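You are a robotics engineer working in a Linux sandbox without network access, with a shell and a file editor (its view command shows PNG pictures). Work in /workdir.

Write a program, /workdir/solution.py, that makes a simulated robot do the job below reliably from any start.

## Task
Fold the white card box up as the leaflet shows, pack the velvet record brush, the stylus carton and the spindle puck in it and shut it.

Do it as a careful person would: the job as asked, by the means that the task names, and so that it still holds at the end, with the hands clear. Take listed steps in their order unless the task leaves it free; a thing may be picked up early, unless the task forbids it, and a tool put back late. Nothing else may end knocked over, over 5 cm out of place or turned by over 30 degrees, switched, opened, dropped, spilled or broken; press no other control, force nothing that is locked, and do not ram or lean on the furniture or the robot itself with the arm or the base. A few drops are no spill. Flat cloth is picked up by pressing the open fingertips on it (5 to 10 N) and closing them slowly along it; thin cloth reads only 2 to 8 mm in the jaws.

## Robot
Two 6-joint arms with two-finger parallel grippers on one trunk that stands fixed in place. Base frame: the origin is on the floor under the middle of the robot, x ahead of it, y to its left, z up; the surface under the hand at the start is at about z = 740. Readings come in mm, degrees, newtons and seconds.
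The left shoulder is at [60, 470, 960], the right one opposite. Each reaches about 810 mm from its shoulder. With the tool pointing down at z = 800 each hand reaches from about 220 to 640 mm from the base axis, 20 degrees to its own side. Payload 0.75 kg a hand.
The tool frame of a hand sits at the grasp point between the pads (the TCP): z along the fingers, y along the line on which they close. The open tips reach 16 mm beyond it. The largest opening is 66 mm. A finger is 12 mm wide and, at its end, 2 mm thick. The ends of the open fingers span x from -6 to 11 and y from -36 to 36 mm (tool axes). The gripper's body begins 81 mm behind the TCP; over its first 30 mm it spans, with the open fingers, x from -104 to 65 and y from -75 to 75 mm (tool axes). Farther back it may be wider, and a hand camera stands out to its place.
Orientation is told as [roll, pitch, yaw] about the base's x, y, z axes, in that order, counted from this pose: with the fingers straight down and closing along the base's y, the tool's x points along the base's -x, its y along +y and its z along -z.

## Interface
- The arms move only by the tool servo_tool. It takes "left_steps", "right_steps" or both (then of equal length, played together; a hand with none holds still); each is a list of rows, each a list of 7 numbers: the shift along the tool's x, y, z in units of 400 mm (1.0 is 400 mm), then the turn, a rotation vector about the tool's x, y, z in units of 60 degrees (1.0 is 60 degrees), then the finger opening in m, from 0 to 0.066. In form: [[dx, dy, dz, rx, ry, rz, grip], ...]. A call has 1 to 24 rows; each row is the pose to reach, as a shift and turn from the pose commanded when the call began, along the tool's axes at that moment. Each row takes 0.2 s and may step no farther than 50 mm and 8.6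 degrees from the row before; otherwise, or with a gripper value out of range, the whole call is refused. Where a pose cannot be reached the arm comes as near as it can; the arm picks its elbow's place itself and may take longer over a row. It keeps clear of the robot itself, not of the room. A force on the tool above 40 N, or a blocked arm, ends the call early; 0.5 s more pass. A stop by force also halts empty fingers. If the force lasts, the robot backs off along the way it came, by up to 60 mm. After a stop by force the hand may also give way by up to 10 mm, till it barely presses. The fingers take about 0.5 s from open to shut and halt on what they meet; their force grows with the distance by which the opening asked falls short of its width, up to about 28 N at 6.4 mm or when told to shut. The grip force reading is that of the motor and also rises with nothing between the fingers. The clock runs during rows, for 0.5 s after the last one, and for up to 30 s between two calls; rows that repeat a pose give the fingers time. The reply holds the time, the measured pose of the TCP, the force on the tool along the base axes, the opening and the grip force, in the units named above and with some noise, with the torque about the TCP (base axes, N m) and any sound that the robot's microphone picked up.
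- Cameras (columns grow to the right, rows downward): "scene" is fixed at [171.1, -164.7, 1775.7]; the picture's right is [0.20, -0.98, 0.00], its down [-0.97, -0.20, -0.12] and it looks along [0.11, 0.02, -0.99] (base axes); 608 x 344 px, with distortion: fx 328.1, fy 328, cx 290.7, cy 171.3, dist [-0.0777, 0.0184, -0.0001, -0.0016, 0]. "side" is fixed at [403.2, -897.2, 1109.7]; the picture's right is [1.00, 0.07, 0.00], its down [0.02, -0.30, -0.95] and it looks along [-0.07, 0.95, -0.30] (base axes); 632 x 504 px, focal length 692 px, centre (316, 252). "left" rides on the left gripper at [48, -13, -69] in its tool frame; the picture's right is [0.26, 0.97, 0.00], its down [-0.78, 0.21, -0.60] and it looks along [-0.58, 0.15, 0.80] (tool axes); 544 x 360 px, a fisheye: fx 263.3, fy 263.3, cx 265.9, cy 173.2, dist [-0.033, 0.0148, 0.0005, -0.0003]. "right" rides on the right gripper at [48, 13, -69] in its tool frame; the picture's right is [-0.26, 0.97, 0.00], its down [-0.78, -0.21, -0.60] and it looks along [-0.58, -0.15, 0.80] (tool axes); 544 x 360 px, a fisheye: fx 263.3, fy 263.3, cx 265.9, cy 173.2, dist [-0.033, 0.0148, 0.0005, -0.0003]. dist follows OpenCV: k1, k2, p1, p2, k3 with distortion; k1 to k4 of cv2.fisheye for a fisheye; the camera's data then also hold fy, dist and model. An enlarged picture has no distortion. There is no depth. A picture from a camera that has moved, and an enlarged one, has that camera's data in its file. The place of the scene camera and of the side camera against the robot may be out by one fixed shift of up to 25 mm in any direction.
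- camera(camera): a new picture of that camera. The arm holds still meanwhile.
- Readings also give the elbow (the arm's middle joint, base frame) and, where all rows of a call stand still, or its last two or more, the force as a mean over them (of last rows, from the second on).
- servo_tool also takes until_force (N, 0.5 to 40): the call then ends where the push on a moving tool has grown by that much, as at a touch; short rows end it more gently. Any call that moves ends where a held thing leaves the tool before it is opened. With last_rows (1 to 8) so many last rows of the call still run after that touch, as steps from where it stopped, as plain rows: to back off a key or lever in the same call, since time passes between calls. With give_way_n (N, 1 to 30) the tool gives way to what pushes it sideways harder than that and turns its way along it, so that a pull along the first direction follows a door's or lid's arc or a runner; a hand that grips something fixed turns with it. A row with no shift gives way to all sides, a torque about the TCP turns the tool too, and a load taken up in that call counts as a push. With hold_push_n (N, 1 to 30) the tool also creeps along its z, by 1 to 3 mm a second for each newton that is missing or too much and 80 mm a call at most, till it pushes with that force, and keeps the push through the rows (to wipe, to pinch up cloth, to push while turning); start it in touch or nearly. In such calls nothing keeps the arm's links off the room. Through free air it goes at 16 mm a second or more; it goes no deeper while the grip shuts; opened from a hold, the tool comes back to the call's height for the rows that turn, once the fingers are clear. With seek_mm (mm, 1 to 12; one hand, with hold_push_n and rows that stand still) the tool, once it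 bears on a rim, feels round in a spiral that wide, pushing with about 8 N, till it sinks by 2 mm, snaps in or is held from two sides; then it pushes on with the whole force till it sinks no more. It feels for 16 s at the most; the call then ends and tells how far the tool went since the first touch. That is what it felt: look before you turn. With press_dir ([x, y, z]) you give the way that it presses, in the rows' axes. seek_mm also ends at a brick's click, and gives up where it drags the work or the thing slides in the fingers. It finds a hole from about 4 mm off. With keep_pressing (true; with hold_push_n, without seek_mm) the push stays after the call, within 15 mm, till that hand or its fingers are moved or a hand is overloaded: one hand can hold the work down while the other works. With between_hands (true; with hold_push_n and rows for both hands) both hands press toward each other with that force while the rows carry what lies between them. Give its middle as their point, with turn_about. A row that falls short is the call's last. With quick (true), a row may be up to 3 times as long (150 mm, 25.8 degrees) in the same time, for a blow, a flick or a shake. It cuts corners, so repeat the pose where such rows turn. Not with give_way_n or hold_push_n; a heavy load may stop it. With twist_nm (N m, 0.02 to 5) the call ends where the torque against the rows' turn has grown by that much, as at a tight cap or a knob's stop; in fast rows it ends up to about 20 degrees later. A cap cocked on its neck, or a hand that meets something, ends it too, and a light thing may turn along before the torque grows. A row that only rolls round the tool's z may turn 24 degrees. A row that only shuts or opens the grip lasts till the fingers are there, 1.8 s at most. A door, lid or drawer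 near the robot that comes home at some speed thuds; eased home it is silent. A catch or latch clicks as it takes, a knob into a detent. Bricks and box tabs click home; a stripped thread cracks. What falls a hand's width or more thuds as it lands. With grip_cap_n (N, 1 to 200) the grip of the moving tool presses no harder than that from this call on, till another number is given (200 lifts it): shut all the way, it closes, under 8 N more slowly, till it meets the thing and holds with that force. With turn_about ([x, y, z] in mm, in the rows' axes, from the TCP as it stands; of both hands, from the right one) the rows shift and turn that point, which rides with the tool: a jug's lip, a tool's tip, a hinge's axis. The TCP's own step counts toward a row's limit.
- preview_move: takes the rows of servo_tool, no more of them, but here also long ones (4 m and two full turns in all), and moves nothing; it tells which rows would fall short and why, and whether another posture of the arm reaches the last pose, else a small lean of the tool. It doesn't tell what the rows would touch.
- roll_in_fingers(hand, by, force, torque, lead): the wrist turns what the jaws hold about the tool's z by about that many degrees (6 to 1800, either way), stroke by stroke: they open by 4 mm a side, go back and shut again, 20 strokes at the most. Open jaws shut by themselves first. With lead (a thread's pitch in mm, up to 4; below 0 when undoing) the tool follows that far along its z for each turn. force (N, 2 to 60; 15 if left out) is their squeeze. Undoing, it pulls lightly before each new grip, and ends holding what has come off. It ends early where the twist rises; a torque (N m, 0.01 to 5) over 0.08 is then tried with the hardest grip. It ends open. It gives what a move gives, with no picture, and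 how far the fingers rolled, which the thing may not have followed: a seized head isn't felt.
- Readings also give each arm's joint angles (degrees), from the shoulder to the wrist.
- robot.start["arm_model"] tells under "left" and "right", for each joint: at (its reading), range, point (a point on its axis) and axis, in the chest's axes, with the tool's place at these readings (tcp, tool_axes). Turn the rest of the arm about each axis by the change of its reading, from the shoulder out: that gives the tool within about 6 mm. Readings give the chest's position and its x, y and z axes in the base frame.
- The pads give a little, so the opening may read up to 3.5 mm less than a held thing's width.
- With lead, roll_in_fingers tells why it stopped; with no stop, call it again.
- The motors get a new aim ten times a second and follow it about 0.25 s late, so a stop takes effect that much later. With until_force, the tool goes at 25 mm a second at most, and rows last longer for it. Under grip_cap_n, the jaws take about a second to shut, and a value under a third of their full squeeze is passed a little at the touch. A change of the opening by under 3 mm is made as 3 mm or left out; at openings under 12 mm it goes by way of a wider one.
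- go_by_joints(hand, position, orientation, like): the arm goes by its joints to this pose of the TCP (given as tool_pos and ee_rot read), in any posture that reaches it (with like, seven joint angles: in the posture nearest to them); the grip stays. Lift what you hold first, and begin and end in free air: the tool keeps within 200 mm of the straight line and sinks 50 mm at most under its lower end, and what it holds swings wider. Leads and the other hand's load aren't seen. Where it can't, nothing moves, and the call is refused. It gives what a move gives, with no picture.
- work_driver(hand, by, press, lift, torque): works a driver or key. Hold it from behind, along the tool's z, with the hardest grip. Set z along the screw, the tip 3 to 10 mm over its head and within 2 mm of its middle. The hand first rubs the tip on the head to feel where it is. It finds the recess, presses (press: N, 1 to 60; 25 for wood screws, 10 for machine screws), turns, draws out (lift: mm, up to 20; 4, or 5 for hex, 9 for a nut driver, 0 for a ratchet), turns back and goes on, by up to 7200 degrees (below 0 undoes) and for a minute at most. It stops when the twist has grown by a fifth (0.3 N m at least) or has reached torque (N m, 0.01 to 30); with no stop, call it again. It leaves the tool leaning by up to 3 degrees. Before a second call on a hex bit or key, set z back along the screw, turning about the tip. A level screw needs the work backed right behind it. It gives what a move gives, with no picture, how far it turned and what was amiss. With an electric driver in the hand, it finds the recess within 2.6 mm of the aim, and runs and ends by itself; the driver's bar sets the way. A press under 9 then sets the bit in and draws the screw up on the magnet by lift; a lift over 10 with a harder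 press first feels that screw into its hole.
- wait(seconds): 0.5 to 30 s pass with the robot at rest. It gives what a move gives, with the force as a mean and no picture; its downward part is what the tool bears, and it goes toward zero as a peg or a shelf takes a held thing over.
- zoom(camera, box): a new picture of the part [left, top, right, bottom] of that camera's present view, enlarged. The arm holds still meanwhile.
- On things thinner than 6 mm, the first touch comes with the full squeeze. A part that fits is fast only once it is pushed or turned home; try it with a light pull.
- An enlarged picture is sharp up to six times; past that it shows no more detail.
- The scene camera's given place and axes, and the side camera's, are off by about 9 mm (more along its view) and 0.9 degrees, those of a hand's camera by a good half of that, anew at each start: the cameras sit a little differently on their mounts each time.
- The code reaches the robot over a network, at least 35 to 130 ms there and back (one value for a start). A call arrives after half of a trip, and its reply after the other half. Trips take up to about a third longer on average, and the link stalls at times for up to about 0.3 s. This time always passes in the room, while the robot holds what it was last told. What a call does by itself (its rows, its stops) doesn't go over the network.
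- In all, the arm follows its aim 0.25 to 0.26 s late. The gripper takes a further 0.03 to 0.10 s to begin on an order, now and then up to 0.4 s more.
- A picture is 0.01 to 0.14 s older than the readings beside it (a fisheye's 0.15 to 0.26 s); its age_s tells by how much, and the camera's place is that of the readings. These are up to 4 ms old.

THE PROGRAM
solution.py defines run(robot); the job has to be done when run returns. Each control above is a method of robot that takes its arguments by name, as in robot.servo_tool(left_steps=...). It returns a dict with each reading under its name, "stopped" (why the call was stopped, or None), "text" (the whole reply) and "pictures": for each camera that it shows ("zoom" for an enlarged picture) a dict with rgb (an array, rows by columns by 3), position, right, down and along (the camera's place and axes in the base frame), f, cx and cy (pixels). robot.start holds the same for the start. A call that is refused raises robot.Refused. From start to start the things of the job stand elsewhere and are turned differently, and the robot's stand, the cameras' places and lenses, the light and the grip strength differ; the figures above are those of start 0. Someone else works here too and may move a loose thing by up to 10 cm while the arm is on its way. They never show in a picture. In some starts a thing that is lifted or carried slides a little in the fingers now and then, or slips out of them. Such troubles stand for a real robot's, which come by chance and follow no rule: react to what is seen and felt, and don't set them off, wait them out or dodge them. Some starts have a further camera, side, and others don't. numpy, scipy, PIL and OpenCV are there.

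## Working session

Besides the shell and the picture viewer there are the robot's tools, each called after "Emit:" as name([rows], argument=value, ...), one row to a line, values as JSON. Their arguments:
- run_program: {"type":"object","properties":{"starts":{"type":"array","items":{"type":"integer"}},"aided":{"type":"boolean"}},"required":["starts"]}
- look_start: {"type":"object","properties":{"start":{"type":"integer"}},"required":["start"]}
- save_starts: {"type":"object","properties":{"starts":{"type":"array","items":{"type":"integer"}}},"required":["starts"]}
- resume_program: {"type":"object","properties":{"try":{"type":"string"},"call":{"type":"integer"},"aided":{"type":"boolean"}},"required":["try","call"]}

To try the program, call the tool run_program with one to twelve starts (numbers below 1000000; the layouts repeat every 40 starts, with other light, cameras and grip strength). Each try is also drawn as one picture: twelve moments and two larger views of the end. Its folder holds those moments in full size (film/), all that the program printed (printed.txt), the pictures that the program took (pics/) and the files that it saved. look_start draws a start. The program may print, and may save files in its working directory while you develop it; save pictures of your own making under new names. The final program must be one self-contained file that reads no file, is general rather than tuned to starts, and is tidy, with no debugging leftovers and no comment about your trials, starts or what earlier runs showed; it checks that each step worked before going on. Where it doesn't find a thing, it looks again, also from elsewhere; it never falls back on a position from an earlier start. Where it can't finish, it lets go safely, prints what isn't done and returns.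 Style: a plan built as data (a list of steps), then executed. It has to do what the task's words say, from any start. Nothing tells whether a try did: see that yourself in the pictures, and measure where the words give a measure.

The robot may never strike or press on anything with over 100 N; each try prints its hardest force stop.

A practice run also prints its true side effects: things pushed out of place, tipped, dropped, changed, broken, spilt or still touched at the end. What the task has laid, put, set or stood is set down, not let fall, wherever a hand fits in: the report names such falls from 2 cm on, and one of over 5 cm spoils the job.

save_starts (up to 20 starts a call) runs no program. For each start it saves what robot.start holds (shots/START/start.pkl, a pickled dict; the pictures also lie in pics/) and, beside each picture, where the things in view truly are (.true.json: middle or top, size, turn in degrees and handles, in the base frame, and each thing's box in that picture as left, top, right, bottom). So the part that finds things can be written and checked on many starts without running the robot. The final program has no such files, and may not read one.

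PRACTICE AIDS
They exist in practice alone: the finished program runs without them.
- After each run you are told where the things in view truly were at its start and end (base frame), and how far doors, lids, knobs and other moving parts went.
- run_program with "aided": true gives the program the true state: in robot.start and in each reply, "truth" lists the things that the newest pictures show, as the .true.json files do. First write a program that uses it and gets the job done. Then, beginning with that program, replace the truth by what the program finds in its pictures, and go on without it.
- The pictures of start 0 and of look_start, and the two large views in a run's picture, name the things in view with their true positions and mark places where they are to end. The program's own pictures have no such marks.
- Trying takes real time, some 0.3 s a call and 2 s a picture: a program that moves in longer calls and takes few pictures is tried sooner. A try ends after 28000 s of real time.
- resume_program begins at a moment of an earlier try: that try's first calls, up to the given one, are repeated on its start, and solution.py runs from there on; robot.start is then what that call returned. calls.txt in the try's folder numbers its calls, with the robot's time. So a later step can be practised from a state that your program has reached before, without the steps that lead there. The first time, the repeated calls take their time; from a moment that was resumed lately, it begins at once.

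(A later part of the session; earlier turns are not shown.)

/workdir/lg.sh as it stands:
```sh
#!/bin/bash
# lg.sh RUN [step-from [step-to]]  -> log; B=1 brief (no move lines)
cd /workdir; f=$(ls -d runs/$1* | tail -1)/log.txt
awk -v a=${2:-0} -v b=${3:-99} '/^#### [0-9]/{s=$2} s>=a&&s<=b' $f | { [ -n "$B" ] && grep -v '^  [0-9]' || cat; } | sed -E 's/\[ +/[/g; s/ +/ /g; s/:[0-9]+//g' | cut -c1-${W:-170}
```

```bash
cd /workdir && B=1 ./lg.sh 061_start8 0 | cut -c1-165; mkdir -p bak && cp -r src bak/src_061
```

```text
* 378 look<look_again l+r ok 426/504 at [400.2 13. 3.3] d[3.2 -0. 0.3] FW=49(+1~1.1) WT=72(-18~2.7) IW=1(+19~3.0)
#### 11 roll the front wall over the ears call 378 t=906.3
* 383 look<approach l+r ok 270/290 at [400.6 13.2 3.2] d[3.6 0.2 0.2] WT=73(-18~2.8) IW=1(+19~3.0)
* 386 look<do r ok 131/156 at [400.3 12.8 3.3] d[3.3 0.8 0.3] WT=72(-17~3.0) IW=1(+19~3.0)
!! heard click, click
* 405 look<do l+r ok 448/489 at [400.7 13. 3.5] d[2.7 0. 0.5]
#### 12 fold the right wing call 405 t=985.9
> slide [400.7 13. 3.5] -> [396. 2. 6.]
* 410 look<slide l+r ok 176/184 at [401.2 13. 3.6] d[3.2 0. 0.6]
* 420 look<slide l+r ok 193/203 at [396.7 2.2 5.2] d[3.7 0.2 0.2]
* 425 look<approach l+r ok 336/360 at [396.2 2.7 5.1] d[3.2 0.7 0.1]
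* 433 look<do l+r ok 378/401 at [392.7 3.1 5.8] d[3.7 0.1 0.8] WT=78(+2~3.0) RW=15(+1~1.7)
* 443 look<do l+r ok 343/375 at [391.8 4. 5.9] d[2.8 0. 0.9] WT=77(+3~3.0) RW=36(+2~1.2)
* 454 look<do l+r ok 334/357 at [391.8 5.2 6. ] d[3.8 0.2 -0. ] WT=76(+4~3.0) RW=88(+1~0.7)
#### 13 fold the left wing call 454 t=1086.8
> grip stylus carton 0 0 0 [312.5 -272. 0. ] -> [285. -270. 90.] 0.0s
+ 458 pick_up<move_item r carton (array([312., -272., 0.]), np.float64(0.0), array([6., -1., 1.]))
+ 468 set_down<move_item r carton (array([284., -266., 90.]), np.float64(0.0), array([5., 1., 1.]))
> slide [391.8 5.2 6. ] -> [400. 2. -3.]
* 473 look<slide l+r ok 181/191 at [391.8 4.8 6. ] d[3.8 -0.2 -0. ] WT=76(+4~3.3)
* 484 look<slide l+r ok 234/254 at [405.9 3.5 2. ] d[3.9 0.5 0. ] WT=76(+4~3.6)
* 489 look<approach l+r ok 424/474 at [405.4 3.8 1.9] d[3.4 0.8 -0.1] WT=75(+5~3.3)
* 497 look<do l+r ok 438/482 at [406.3 2.2 1.7] d[3.3 0.2 0.7] WT=74(+6~3.1) LW=16(+1~1.4)
* 507 look<do l+r ok 468/513 at [405. 0.4 0.4] d[3. 0.4 0.4] WT=73(+7~3.1) IW=101(-2~5.2) LW=36(+1~0.9)
* 518 look<do l+r ok 455/503 at [402.9 -0.6 -0.7] d[3.9 0.4 0.3] FW=87(+2~1.2) WT=73(+7~3.2) IW=103(-4~5.3) LW=88(+1~0.5)
#### 14 fold the flap call 518 t=1220.3
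* 522 look<approach l+r ok 230/237 at [403.1 -0.7 -0.7] d[4.1 0.3 0.3] WT=73(+7~3.5) IW=103(-4~5.5)
* 530 look<do l+r ok 253/259 at [403.1 -0.2 -0.9] d[3.1 -0.2 0.1] WT=73(+7~3.8) IW=103(-4~5.7) FL=16(+1~1.4)
* 539 look<do l+r ok 229/235 at [405.7 -2.4 -0.6] d[3.7 0.6 0.4] WT=73(+7~4.1) IW=103(-4~5.9) FL=39(-0~1.3)
* 549 look<do l+r ok 230/239 at [406.2 -3.3 -0.8] d[3.2 0.7 0.2] WT=73(+7~4.3) IW=103(-4~6.1) FL=56(-1~1.0)
#### 15 fold the back wall and the lid up call 549 t=1278.5
* 553 look<approach r+l ok 373/423 at [406.4 -3.2 -0.7] d[3.4 0.8 0.3] WT=69(+11~3.9) IW=103(-4~6.3)
* 556 look<do l ok 247/290 at [406.2 -3.5 -0.7] d[3.2 0.5 0.3] WT=67(+13~3.7) IW=103(-4~6.5)
* 564 look<do l ok 247/287 at [408.3 -9.9 -1.3] d[3.3 1.1 0.7] WT=65(+17~3.6) IW=104(-7~6.5) BW=3(+0~1.6) LID=9(-1~2.1)
!! stopped stopped in row 5 (right hand): the held thing left the tool; the commanded pose is now the measured one
* 577 look<do l+r FAIL 294/355 at [408.3 -9.9 -1.3] d[6.3 -3.9 -1.3] WT=65(+18~3.6) IW=104(-8~6.5) BW=3(+30~1.6) LID=9(+6~2.1)
While trying to fold the back wall and the lid up: the box is not seen where it should be
* 583 look<look_again l+r ok 351/399 at [404.7 -6.3 0.6] d[2.7 -0.3 0.6] WT=64(+19~3.5) IW=106(-10~6.5) BW=51(-11~0.6) LID=-0(+15~0.7)
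#### 16 pack the velvet record brush call 583 t=1365.9
* 587 look<do l+r ok 364/402 at [404.8 -8. 0.5] d[2.8 -2. 0.5] FW=92(-2~1.0) WT=63(+20~3.5) IW=108(-12~6.6) BW=51(-11~0.5) LID=-0(+15~0.5)
> grip velvet record brush 0 0 0 [429.6 -365.7 -63.4] -> [404.7 2. 0.5] 0.0s
+ 590 pick_up<move_item r brush (array([427.7, -365.4, -64.2]), np.float64(0.0), array([4.7, 0.6, -0.2]))
* 596 move_item<do l ok 209/248 at [404.8 -10. 0.5] d[2.8 -4. 0.5] FW=92(-2~1.1) WT=62(+21~3.6) IW=109(-13~6.6) BW=51(-11~0.4) LID=-0(+15~0.4) FL=59(-4~1.6)
+ 602 set_down<move_item r brush (array([401.7, 2.6, 1.1]), np.float64(3.0), array([4.7, 0.6, 0.1]))
#### 17 pack the stylus carton call 602 t=1402.5
* 607 look<do l+r ok 301/347 at [404.9 -6.8 0.5] d[2.9 -0.8 0.5] WT=61(+23~3.4) IW=111(-15~6.7) BW=51(-11~0.4) LID=-0(+15~0.4) FL=59(-4~1.5)
> grip stylus carton 0 0 0 [284. -266. 90.] -> [375.2 -39.1 90.5] 0.0s
+ 609 pick_up<move_item r carton (array([284., -266., 90.]), np.float64(0.0), array([5., 1., 1.]))
* 614 move_item<do l ok 150/212 at [404.6 -8. 0.5] d[2.6 -2. 0.5] WT=60(+23~3.5) IW=112(-16~6.7) BW=51(-11~0.5) LID=-0(+15~0.4) FL=60(-5~1.5)
+ 620 set_down<move_item r carton (array([373.7, -37.6, 90. ]), np.float64(3.0), array([5.7, 1.4, 1. ]))
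#### 18 pack the spindle puck call 620 t=1437.2
* 624 look<do l+r ok 403/457 at [404.6 -8.3 0.5] d[2.6 -2.3 0.5] FW=94(-4~1.0) WT=59(+25~3.4) IW=114(-18~6.8) BW=51(-11~0.3) LID=-0(+15~0.4) FL=60(-5~1.5)
> grip spindle puck 0 0 0 [528. -239. 0.] -> [434.9 -40. -89.5] 0.0s
+ 626 pick_up<move_item r puck (array([527.5, -239.5, 0. ]), np.float64(0.0), array([5.5, -0.5, -17. ]))
* 631 move_item<do l ok 169/227 at [404.8 -10.5 0.4] d[2.8 -4.5 0.4] FW=94(-4~1.1) WT=58(+26~3.5) IW=115(-19~6.8) BW=51(-11~0.3) LID=-0(+15~0.4) FL=60(-5~1.5)
+ 637 set_down<move_item r puck (array([431.7, -39.9, 0. ]), np.float64(3.0), array([4.7, 1.1, 72. ]))
#### 19 shut the lid call 637 t=1469.5
* 642 look<do l+r ok 320/379 at [404.8 -7.3 0.5] d[2.8 -1.3 0.5] FW=92(-2~1.4) WT=57(+26~3.4) IW=116(-20~6.8) BW=51(-11~0.4) LID=-0(+15~0.4) FL=61(-5~1.5)
* 645 look<approach r+l ok 229/313 at [405.6 -6.1 0.6] d[3.6 -0.1 0.6] WT=58(+25~3.5) IW=117(-21~6.8) BW=51(-11~0.3) LID=-0(+15~0.4) FL=61(-6~1.3)
* 648 look<bring_over l ok 174/212 at [404.8 -6.5 0.7] d[2.8 -0.5 0.7] WT=58(+26~3.4) IW=119(-23~6.8) BW=51(-11~0.4) LID=-0(+15~0.4) FL=61(-5~1.5)
* 655 look<bring_over r ok 124/159 at [405.7 -10.7 0.5] d[3.7 0.3 0.5] WT=58(+26~3.7) IW=119(-23~7.0) LID=59(-2~2.1) FL=58(-2~1.3)
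* 657 look<tuck r ok 93/99 at [406.9 -12.3 0. ] d[3.9 -0.3 0. ] WT=58(+26~4.0) IW=119(-23~7.2) LID=69(-1~1.4) LW=92(-4~1.5) FL=58(-2~1.9)
* 676 look<do l+r ok 442/451 at [405.4 -12.5 0.2] d[3.4 0.5 0.2] RS=93(-3~0.5) LS=93(-3~0.5) RBE=94(-5~3.3) LBE=92(-2~4.0) WT=58(+25~3.6) IW=120(-24~7.1) BW=88(-1~1.
#### ALL DONE {'box': (402, -13, 741, 0, 0), 'brush': (397, -3, 753, 0, 0), 'carton': (369, -45, 752, -91, 0), 'puck': (428, -47, 751, -73, 0), 'IW': 95.7, 'WT': 83.
```

View /workdir/runs/061_start8/film.png

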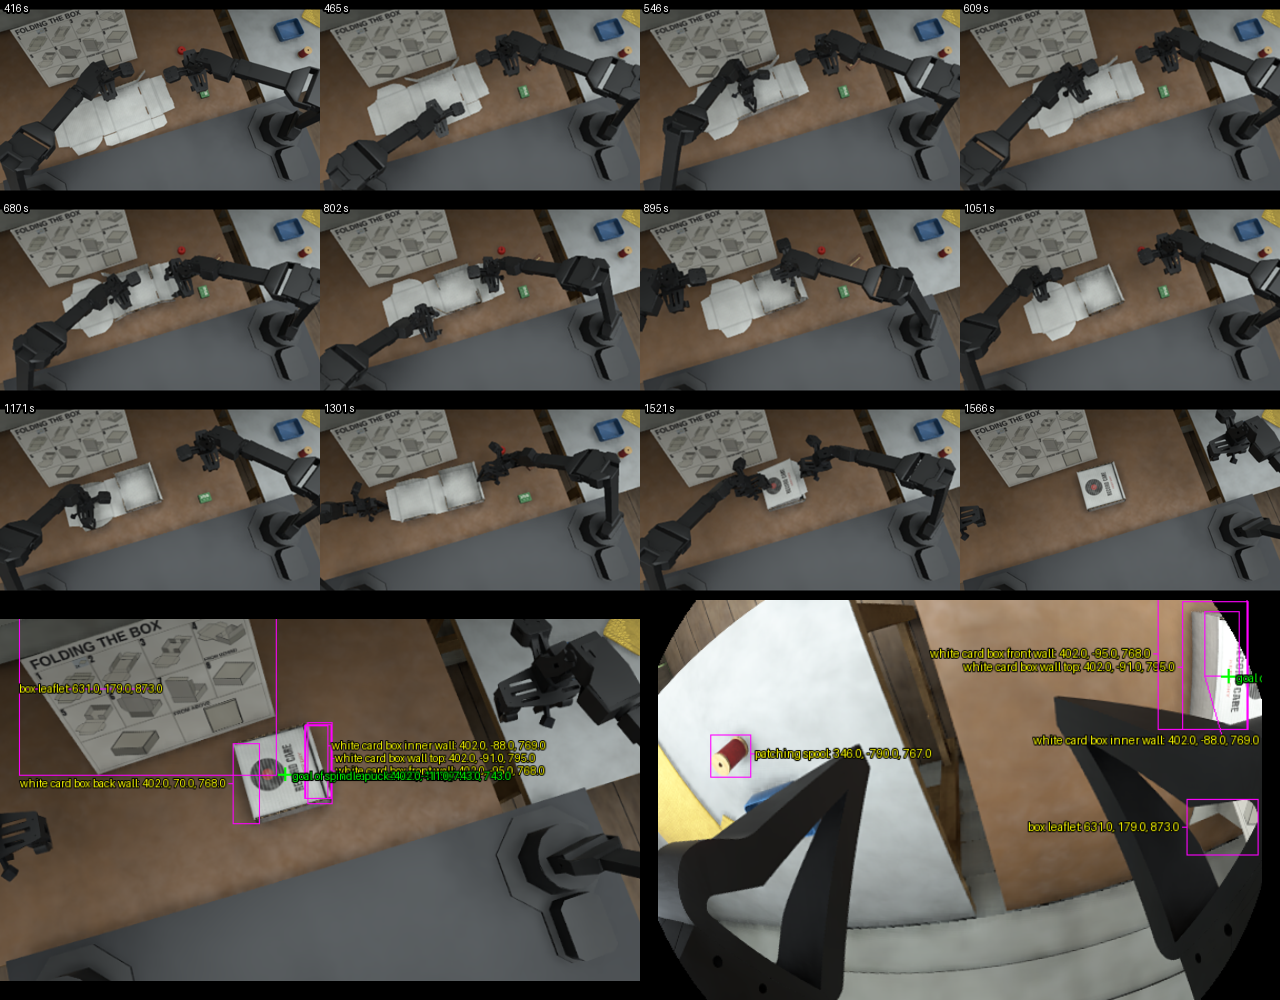

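```bash
cd /workdir && ./lg.sh 061_start8 15 15 | cut -c1-150;  ./lg.sh 061_start8 19 19 | grep -v '^\*' | cut -c1-150 | tail -28
```

```text
#### 15 fold the back wall and the lid up call 549 t=1278.5
 550 travel<watch l [-4.5 309.6 245.5] e [-0.4 -0.3 0.5] F [2 0 -6] o66.0/0.1 
 551 travel<hover r [0.2 -81. 119.1] e [0.2 -0.3 -0.9] F [2 1 4] o66.0/0.1 
* 553 look<approach r+l ok 373/423 at [406.4 -3.2 -0.7] d[3.4 0.8 0.3] WT=69(+11~3.9) IW=103(-4~6.3)
 554 travel<press r [-1. -75.6 62.7] e [-1. 0.4 0.4] F [-1 -1 4] o14.5/0.1 
 555 press<hold_down r [-1.2 -74.8 55.7] e [-1.2 1.2 -0.6] F [3 3 10] o15.8/3.8 
* 556 look<do l ok 247/290 at [406.2 -3.5 -0.7] d[3.2 0.5 0.3] WT=67(+13~3.7) IW=103(-4~6.5)
 558 travel<lift_end l [0.2 315.6 3.4] e [0.2 1.6 -0.6] F [-6 1 5] o0.0/18.2 box=(405,-11,741,-1,0) IW=96.9 WT=82.3 FL=41.8
 559 lift_end<do l [-0.7 292.7 3.6] e [-0.7 0.8 -0.4] F [-5 2 3] o0.0/18.9 FL=55.7
 560 lift_end<do l [-0.1 229.4 130.9] e [-0.1 2.2 0.2] F [1 3 -5] o0.0/18.5 LID=27.8
 561 lift_end<do l [0. 306.2 53.8] e [0. 0.1 1.2] F [3 -1 0] o0.0/18.4 LID=8.3
 563 travel<watch l [-3.7 310.5 245.9] e [0.2 0.5 0.9] F [2 1 -6] o66.0/0.2 BW=3.6
* 564 look<do l ok 247/287 at [408.3 -9.9 -1.3] d[3.3 1.1 0.7] WT=65(+17~3.6) IW=104(-7~6.5) BW=3(+0~1.6) LID=9(-1~2.1)
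 566 travel<do l [-0.7 306.4 10.9] e [-0.7 0.3 0. ] F [-7 0 5] o0.0/18.7 
 568 do l [0.7 128.3 59.9] e [0.7 0.5 0.9] F [-6 5 6] o0.0/18.6 IW=95.9 WT=83.3 LID=34.6 BW=45.3
 569 do l [1.6 69.5 72.4] e [1.6 4.3 -0.8] F [-8 12 5] o0.0/18.6 LID=37.5 BW=90.6
 570 do l [0.3 127.8 64.6] e [0.3 -0.3 1.1] F [1 -1 4] o0.0/18.4 LID=19.4 BW=57.0
 571 do l [0.1 237.9 73. ] e [0.1 -0.2 -0.6] F [7 -2 -6] o0.0/18.8 LID=15.8
!! stopped stopped in row 5 (right hand): the held thing left the tool; the commanded pose is now the measured one
 573 let_go<unhook r [-0.8 -123.1 77. ] e [1.7 0. 1.3] F [7 5 -6] o13.9/0.1 box=(404,-6,741,-2,0) LID=14.1 BW=33.8
 574 travel<watch l [-6. 310.1 246.6] e [0.8 0.1 1.6] F [1 0 -6] o66.0/0.0 box=(402,-6,741,0,0)
 575 travel<watch r [5.8 -269.4 151.4] e [-0.1 0.5 1.4] F [1 0 -5] o66.0/0.0 
* 577 look<do l+r FAIL 294/355 at [408.3 -9.9 -1.3] d[6.3 -3.9 -1.3] WT=65(+18~3.6) IW=104(-8~6.5) BW=3(+30~1.6) LID=9(+6~2.1)
While trying to fold the back wall and the lid up: the box is not seen where it should be
 579 travel<watch l [-7.2 310.5 244.7] e [-0.4 0.6 -0.3] F [-9 5 -3] o66.0/0.1 BW=39.9
 581 travel<watch r [6.7 -269.9 149.7] e [0.8 0.1 -0.3] F [-7 -5 1] o66.0/0.0 
* 583 look<look_again l+r ok 351/399 at [404.7 -6.3 0.6] d[2.7 -0.3 0.6] WT=64(+19~3.5) IW=106(-10~6.5) BW=51(-11~0.6) LID=-0(+15~0.7)
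 656 tuck<do l [1.2 40.1 71.8] e [0.3 0.7 -1. ] F [-7 8 6] o54.1/0.1 puck=(428,-47,751,-73,0) LID=68.1
 658 travel<tuck r [-0.5 -113.6 97.1] e [-0.5 -0.2 -1.2] F [1 0 3] o0.0/19.4 box=(403,-13,741,0,0)
 659 tuck<do r [-0. -88.6 92.8] e [-0. -0.2 -0.6] F [-8 -6 2] o0.0/19.5 
 660 tuck<do l [-1.2 39.2 70.9] e [-2. -0.5 -2.6] F [-6 8 4] o53.8/0.2 brush=(398,-4,753,0,0) carton=(369,-46,752,-91,0) FL=64.6 LID=69.2
 660 tuck<do r [-0.3 -84.5 89.1] e [-0.3 -0.7 -1.9] F [-7 -7 2] o0.0/19.2 
 661 tuck<do l [-1.1 38.9 71. ] e [-1.9 -0.8 -2.5] F [-5 7 5] o53.8/0.0 FL=82.3
 661 tuck<do r [-0.3 -77.4 84.9] e [-0.3 0.1 -1.3] F [-6 -8 3] o0.0/19.6 
 662 tuck<do l [-1.3 38.4 71.1] e [-2.2 -1.3 -2.4] F [-5 8 5] o54.5/0.8 FL=100.0 LID=71.1 BW=89.3
 662 tuck<do r [0.5 -68.7 83.6] e [0.5 1.5 0.4] F [-9 -9 3] o0.0/19.7 
 663 tuck<do l [-1.2 39.3 70.3] e [-2.1 -0.1 -2.5] F [-8 11 5] o54.1/0.7 FL=113.2 LID=73.4 BW=88.1
 663 tuck<do r [0.7 -63.1 80.2] e [0.7 1.5 0.5] F [-9 -11 3] o0.0/19.8 
 664 tuck<do l [-1.4 38. 67.9] e [-2.2 -0.2 -1.8] F [-6 9 3] o54.1/1.0 FL=107.3 LID=77.9
 664 tuck<do r [-0.3 -66.7 69.6] e [-0.3 0.3 0.1] F [2 -3 4] o0.0/19.9 
 665 tuck<do l [-1.2 37.2 65.1] e [-2.1 -0.1 -1.8] F [-7 10 4] o54.5/0.5 FL=102.7 LID=81.2
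 665 tuck<do r [0. -69.2 60.7] e [0. 0.6 0.2] F [3 -1 4] o0.0/20.0 
 666 tuck<do l [-1.2 37.5 63.7] e [-2. 0.4 -2. ] F [-7 6 5] o54.5/0.4 FL=92.5 LID=83.5 RBE=89.9 BW=86.9 LBE=89.5
 666 tuck<do r [-0.5 -84.5 61.5] e [-0.5 -0.7 -1. ] F [9 7 -6] o0.0/19.8 
 667 tuck<do r [-0.9 -114.7 91. ] e [-0.9 -1. -1.4] F [8 6 -4] o0.0/19.4 
 668 tuck<do l [-1.1 36.8 60. ] e [-2. 0.4 -2.5] F [-8 8 5] o54.5/0.9 FL=90.9 LID=87.5
 669 tuck<do l [-1.2 36.4 55.4] e [-2. 0.5 -3.9] F [-5 7 5] o54.5/1.0 FL=87.1 LID=92.6
 670 tuck<do l [-1.2 36.2 53.6] e [-2.1 0.5 -3.3] F [-8 7 7] o54.5/0.4 FL=85.1 LID=94.7
 671 tuck<do l [1.5 37.3 63.2] e [0.7 -0.4 0.4] F [0 -1 -5] o54.1/0.0 
 672 tuck<do l [1.6 67. 123.2] e [0.8 -0.7 0.4] F [8 -8 -3] o54.1/0.1 
 673 travel<watch l [0.7 310.6 245. ] e [0.5 0.6 -0. ] F [9 -6 0] o66.0/0.1 LS=89.7
 674 travel<watch r [0.4 -270.4 150.1] e [0.6 -0.4 0.1] F [0 1 -7] o66.0/0.0 
 677 travel<go_home l [-73.4 443.9 249.9] e [0.3 1.1 -0.1] F [8 -2 2] o66.0/0.0 
 678 travel<go_home r [-77. -418.5 250.6] e [0.1 -1.3 0.6] F [8 3 2] o66.0/0.0 
#### ALL DONE {'box': (402, -13, 741, 0, 0), 'brush': (397, -3, 753, 0, 0), 'carton': (369, -45, 752, -91, 0), 'puck': (428, -47, 751, -73, 0), 'IW': 
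```

```bash
cd /workdir && ls && wc -l src/*.py && cat mk.sh lg.sh
```

```text
__pycache__
bak
dev
lg.sh
mk.sh
old
pics
runs
shots
solution.py
src
start0
    89 src/a_head.py
   384 src/b_arm.py
   144 src/c_box.py
   257 src/d_eye.py
   125 src/e_room.py
   288 src/f_job.py
   147 src/g_items.py
   170 src/h_station.py
   325 src/i_fold.py
   205 src/j_lid.py
    60 src/k_plan.py
  2194 total
#!/bin/bash
# usage: [CP=runs/NNN*/cp_x.pkl] [LAST=5] mk.sh go  -> dev build
cd /workdir; cat src/*.py dev/dbg.py $(for n in "$@"; do echo dev/$n.py; done) > solution.py
echo "LAST=${LAST:-99}; STALE=${STALE:-0}" >> solution.py
if [ -n "$CP" ]; then f=$(ls $CP | tail -1); echo "STATE='$(base64 -w0 $f)'" >> solution.py; python3 -c "import pickle;print('$f call',pickle.load(open('$f','rb'))['n'])"; else echo "STATE=None" >> solution.py; fi
python3 -m py_compile solution.py
#!/bin/bash
# lg.sh RUN [step-from [step-to]]  -> log; B=1 brief (no move lines)
cd /workdir; f=$(ls -d runs/$1* | tail -1)/log.txt
awk -v a=${2:-0} -v b=${3:-99} '/^#### [0-9]/{s=$2} s>=a&&s<=b' $f | { [ -n "$B" ] && grep -v '^  [0-9]' || cat; } | sed -E 's/\[ +/[/g; s/ +/ /g; s/:[0-9]+//g' | cut -c1-${W:-170}
```

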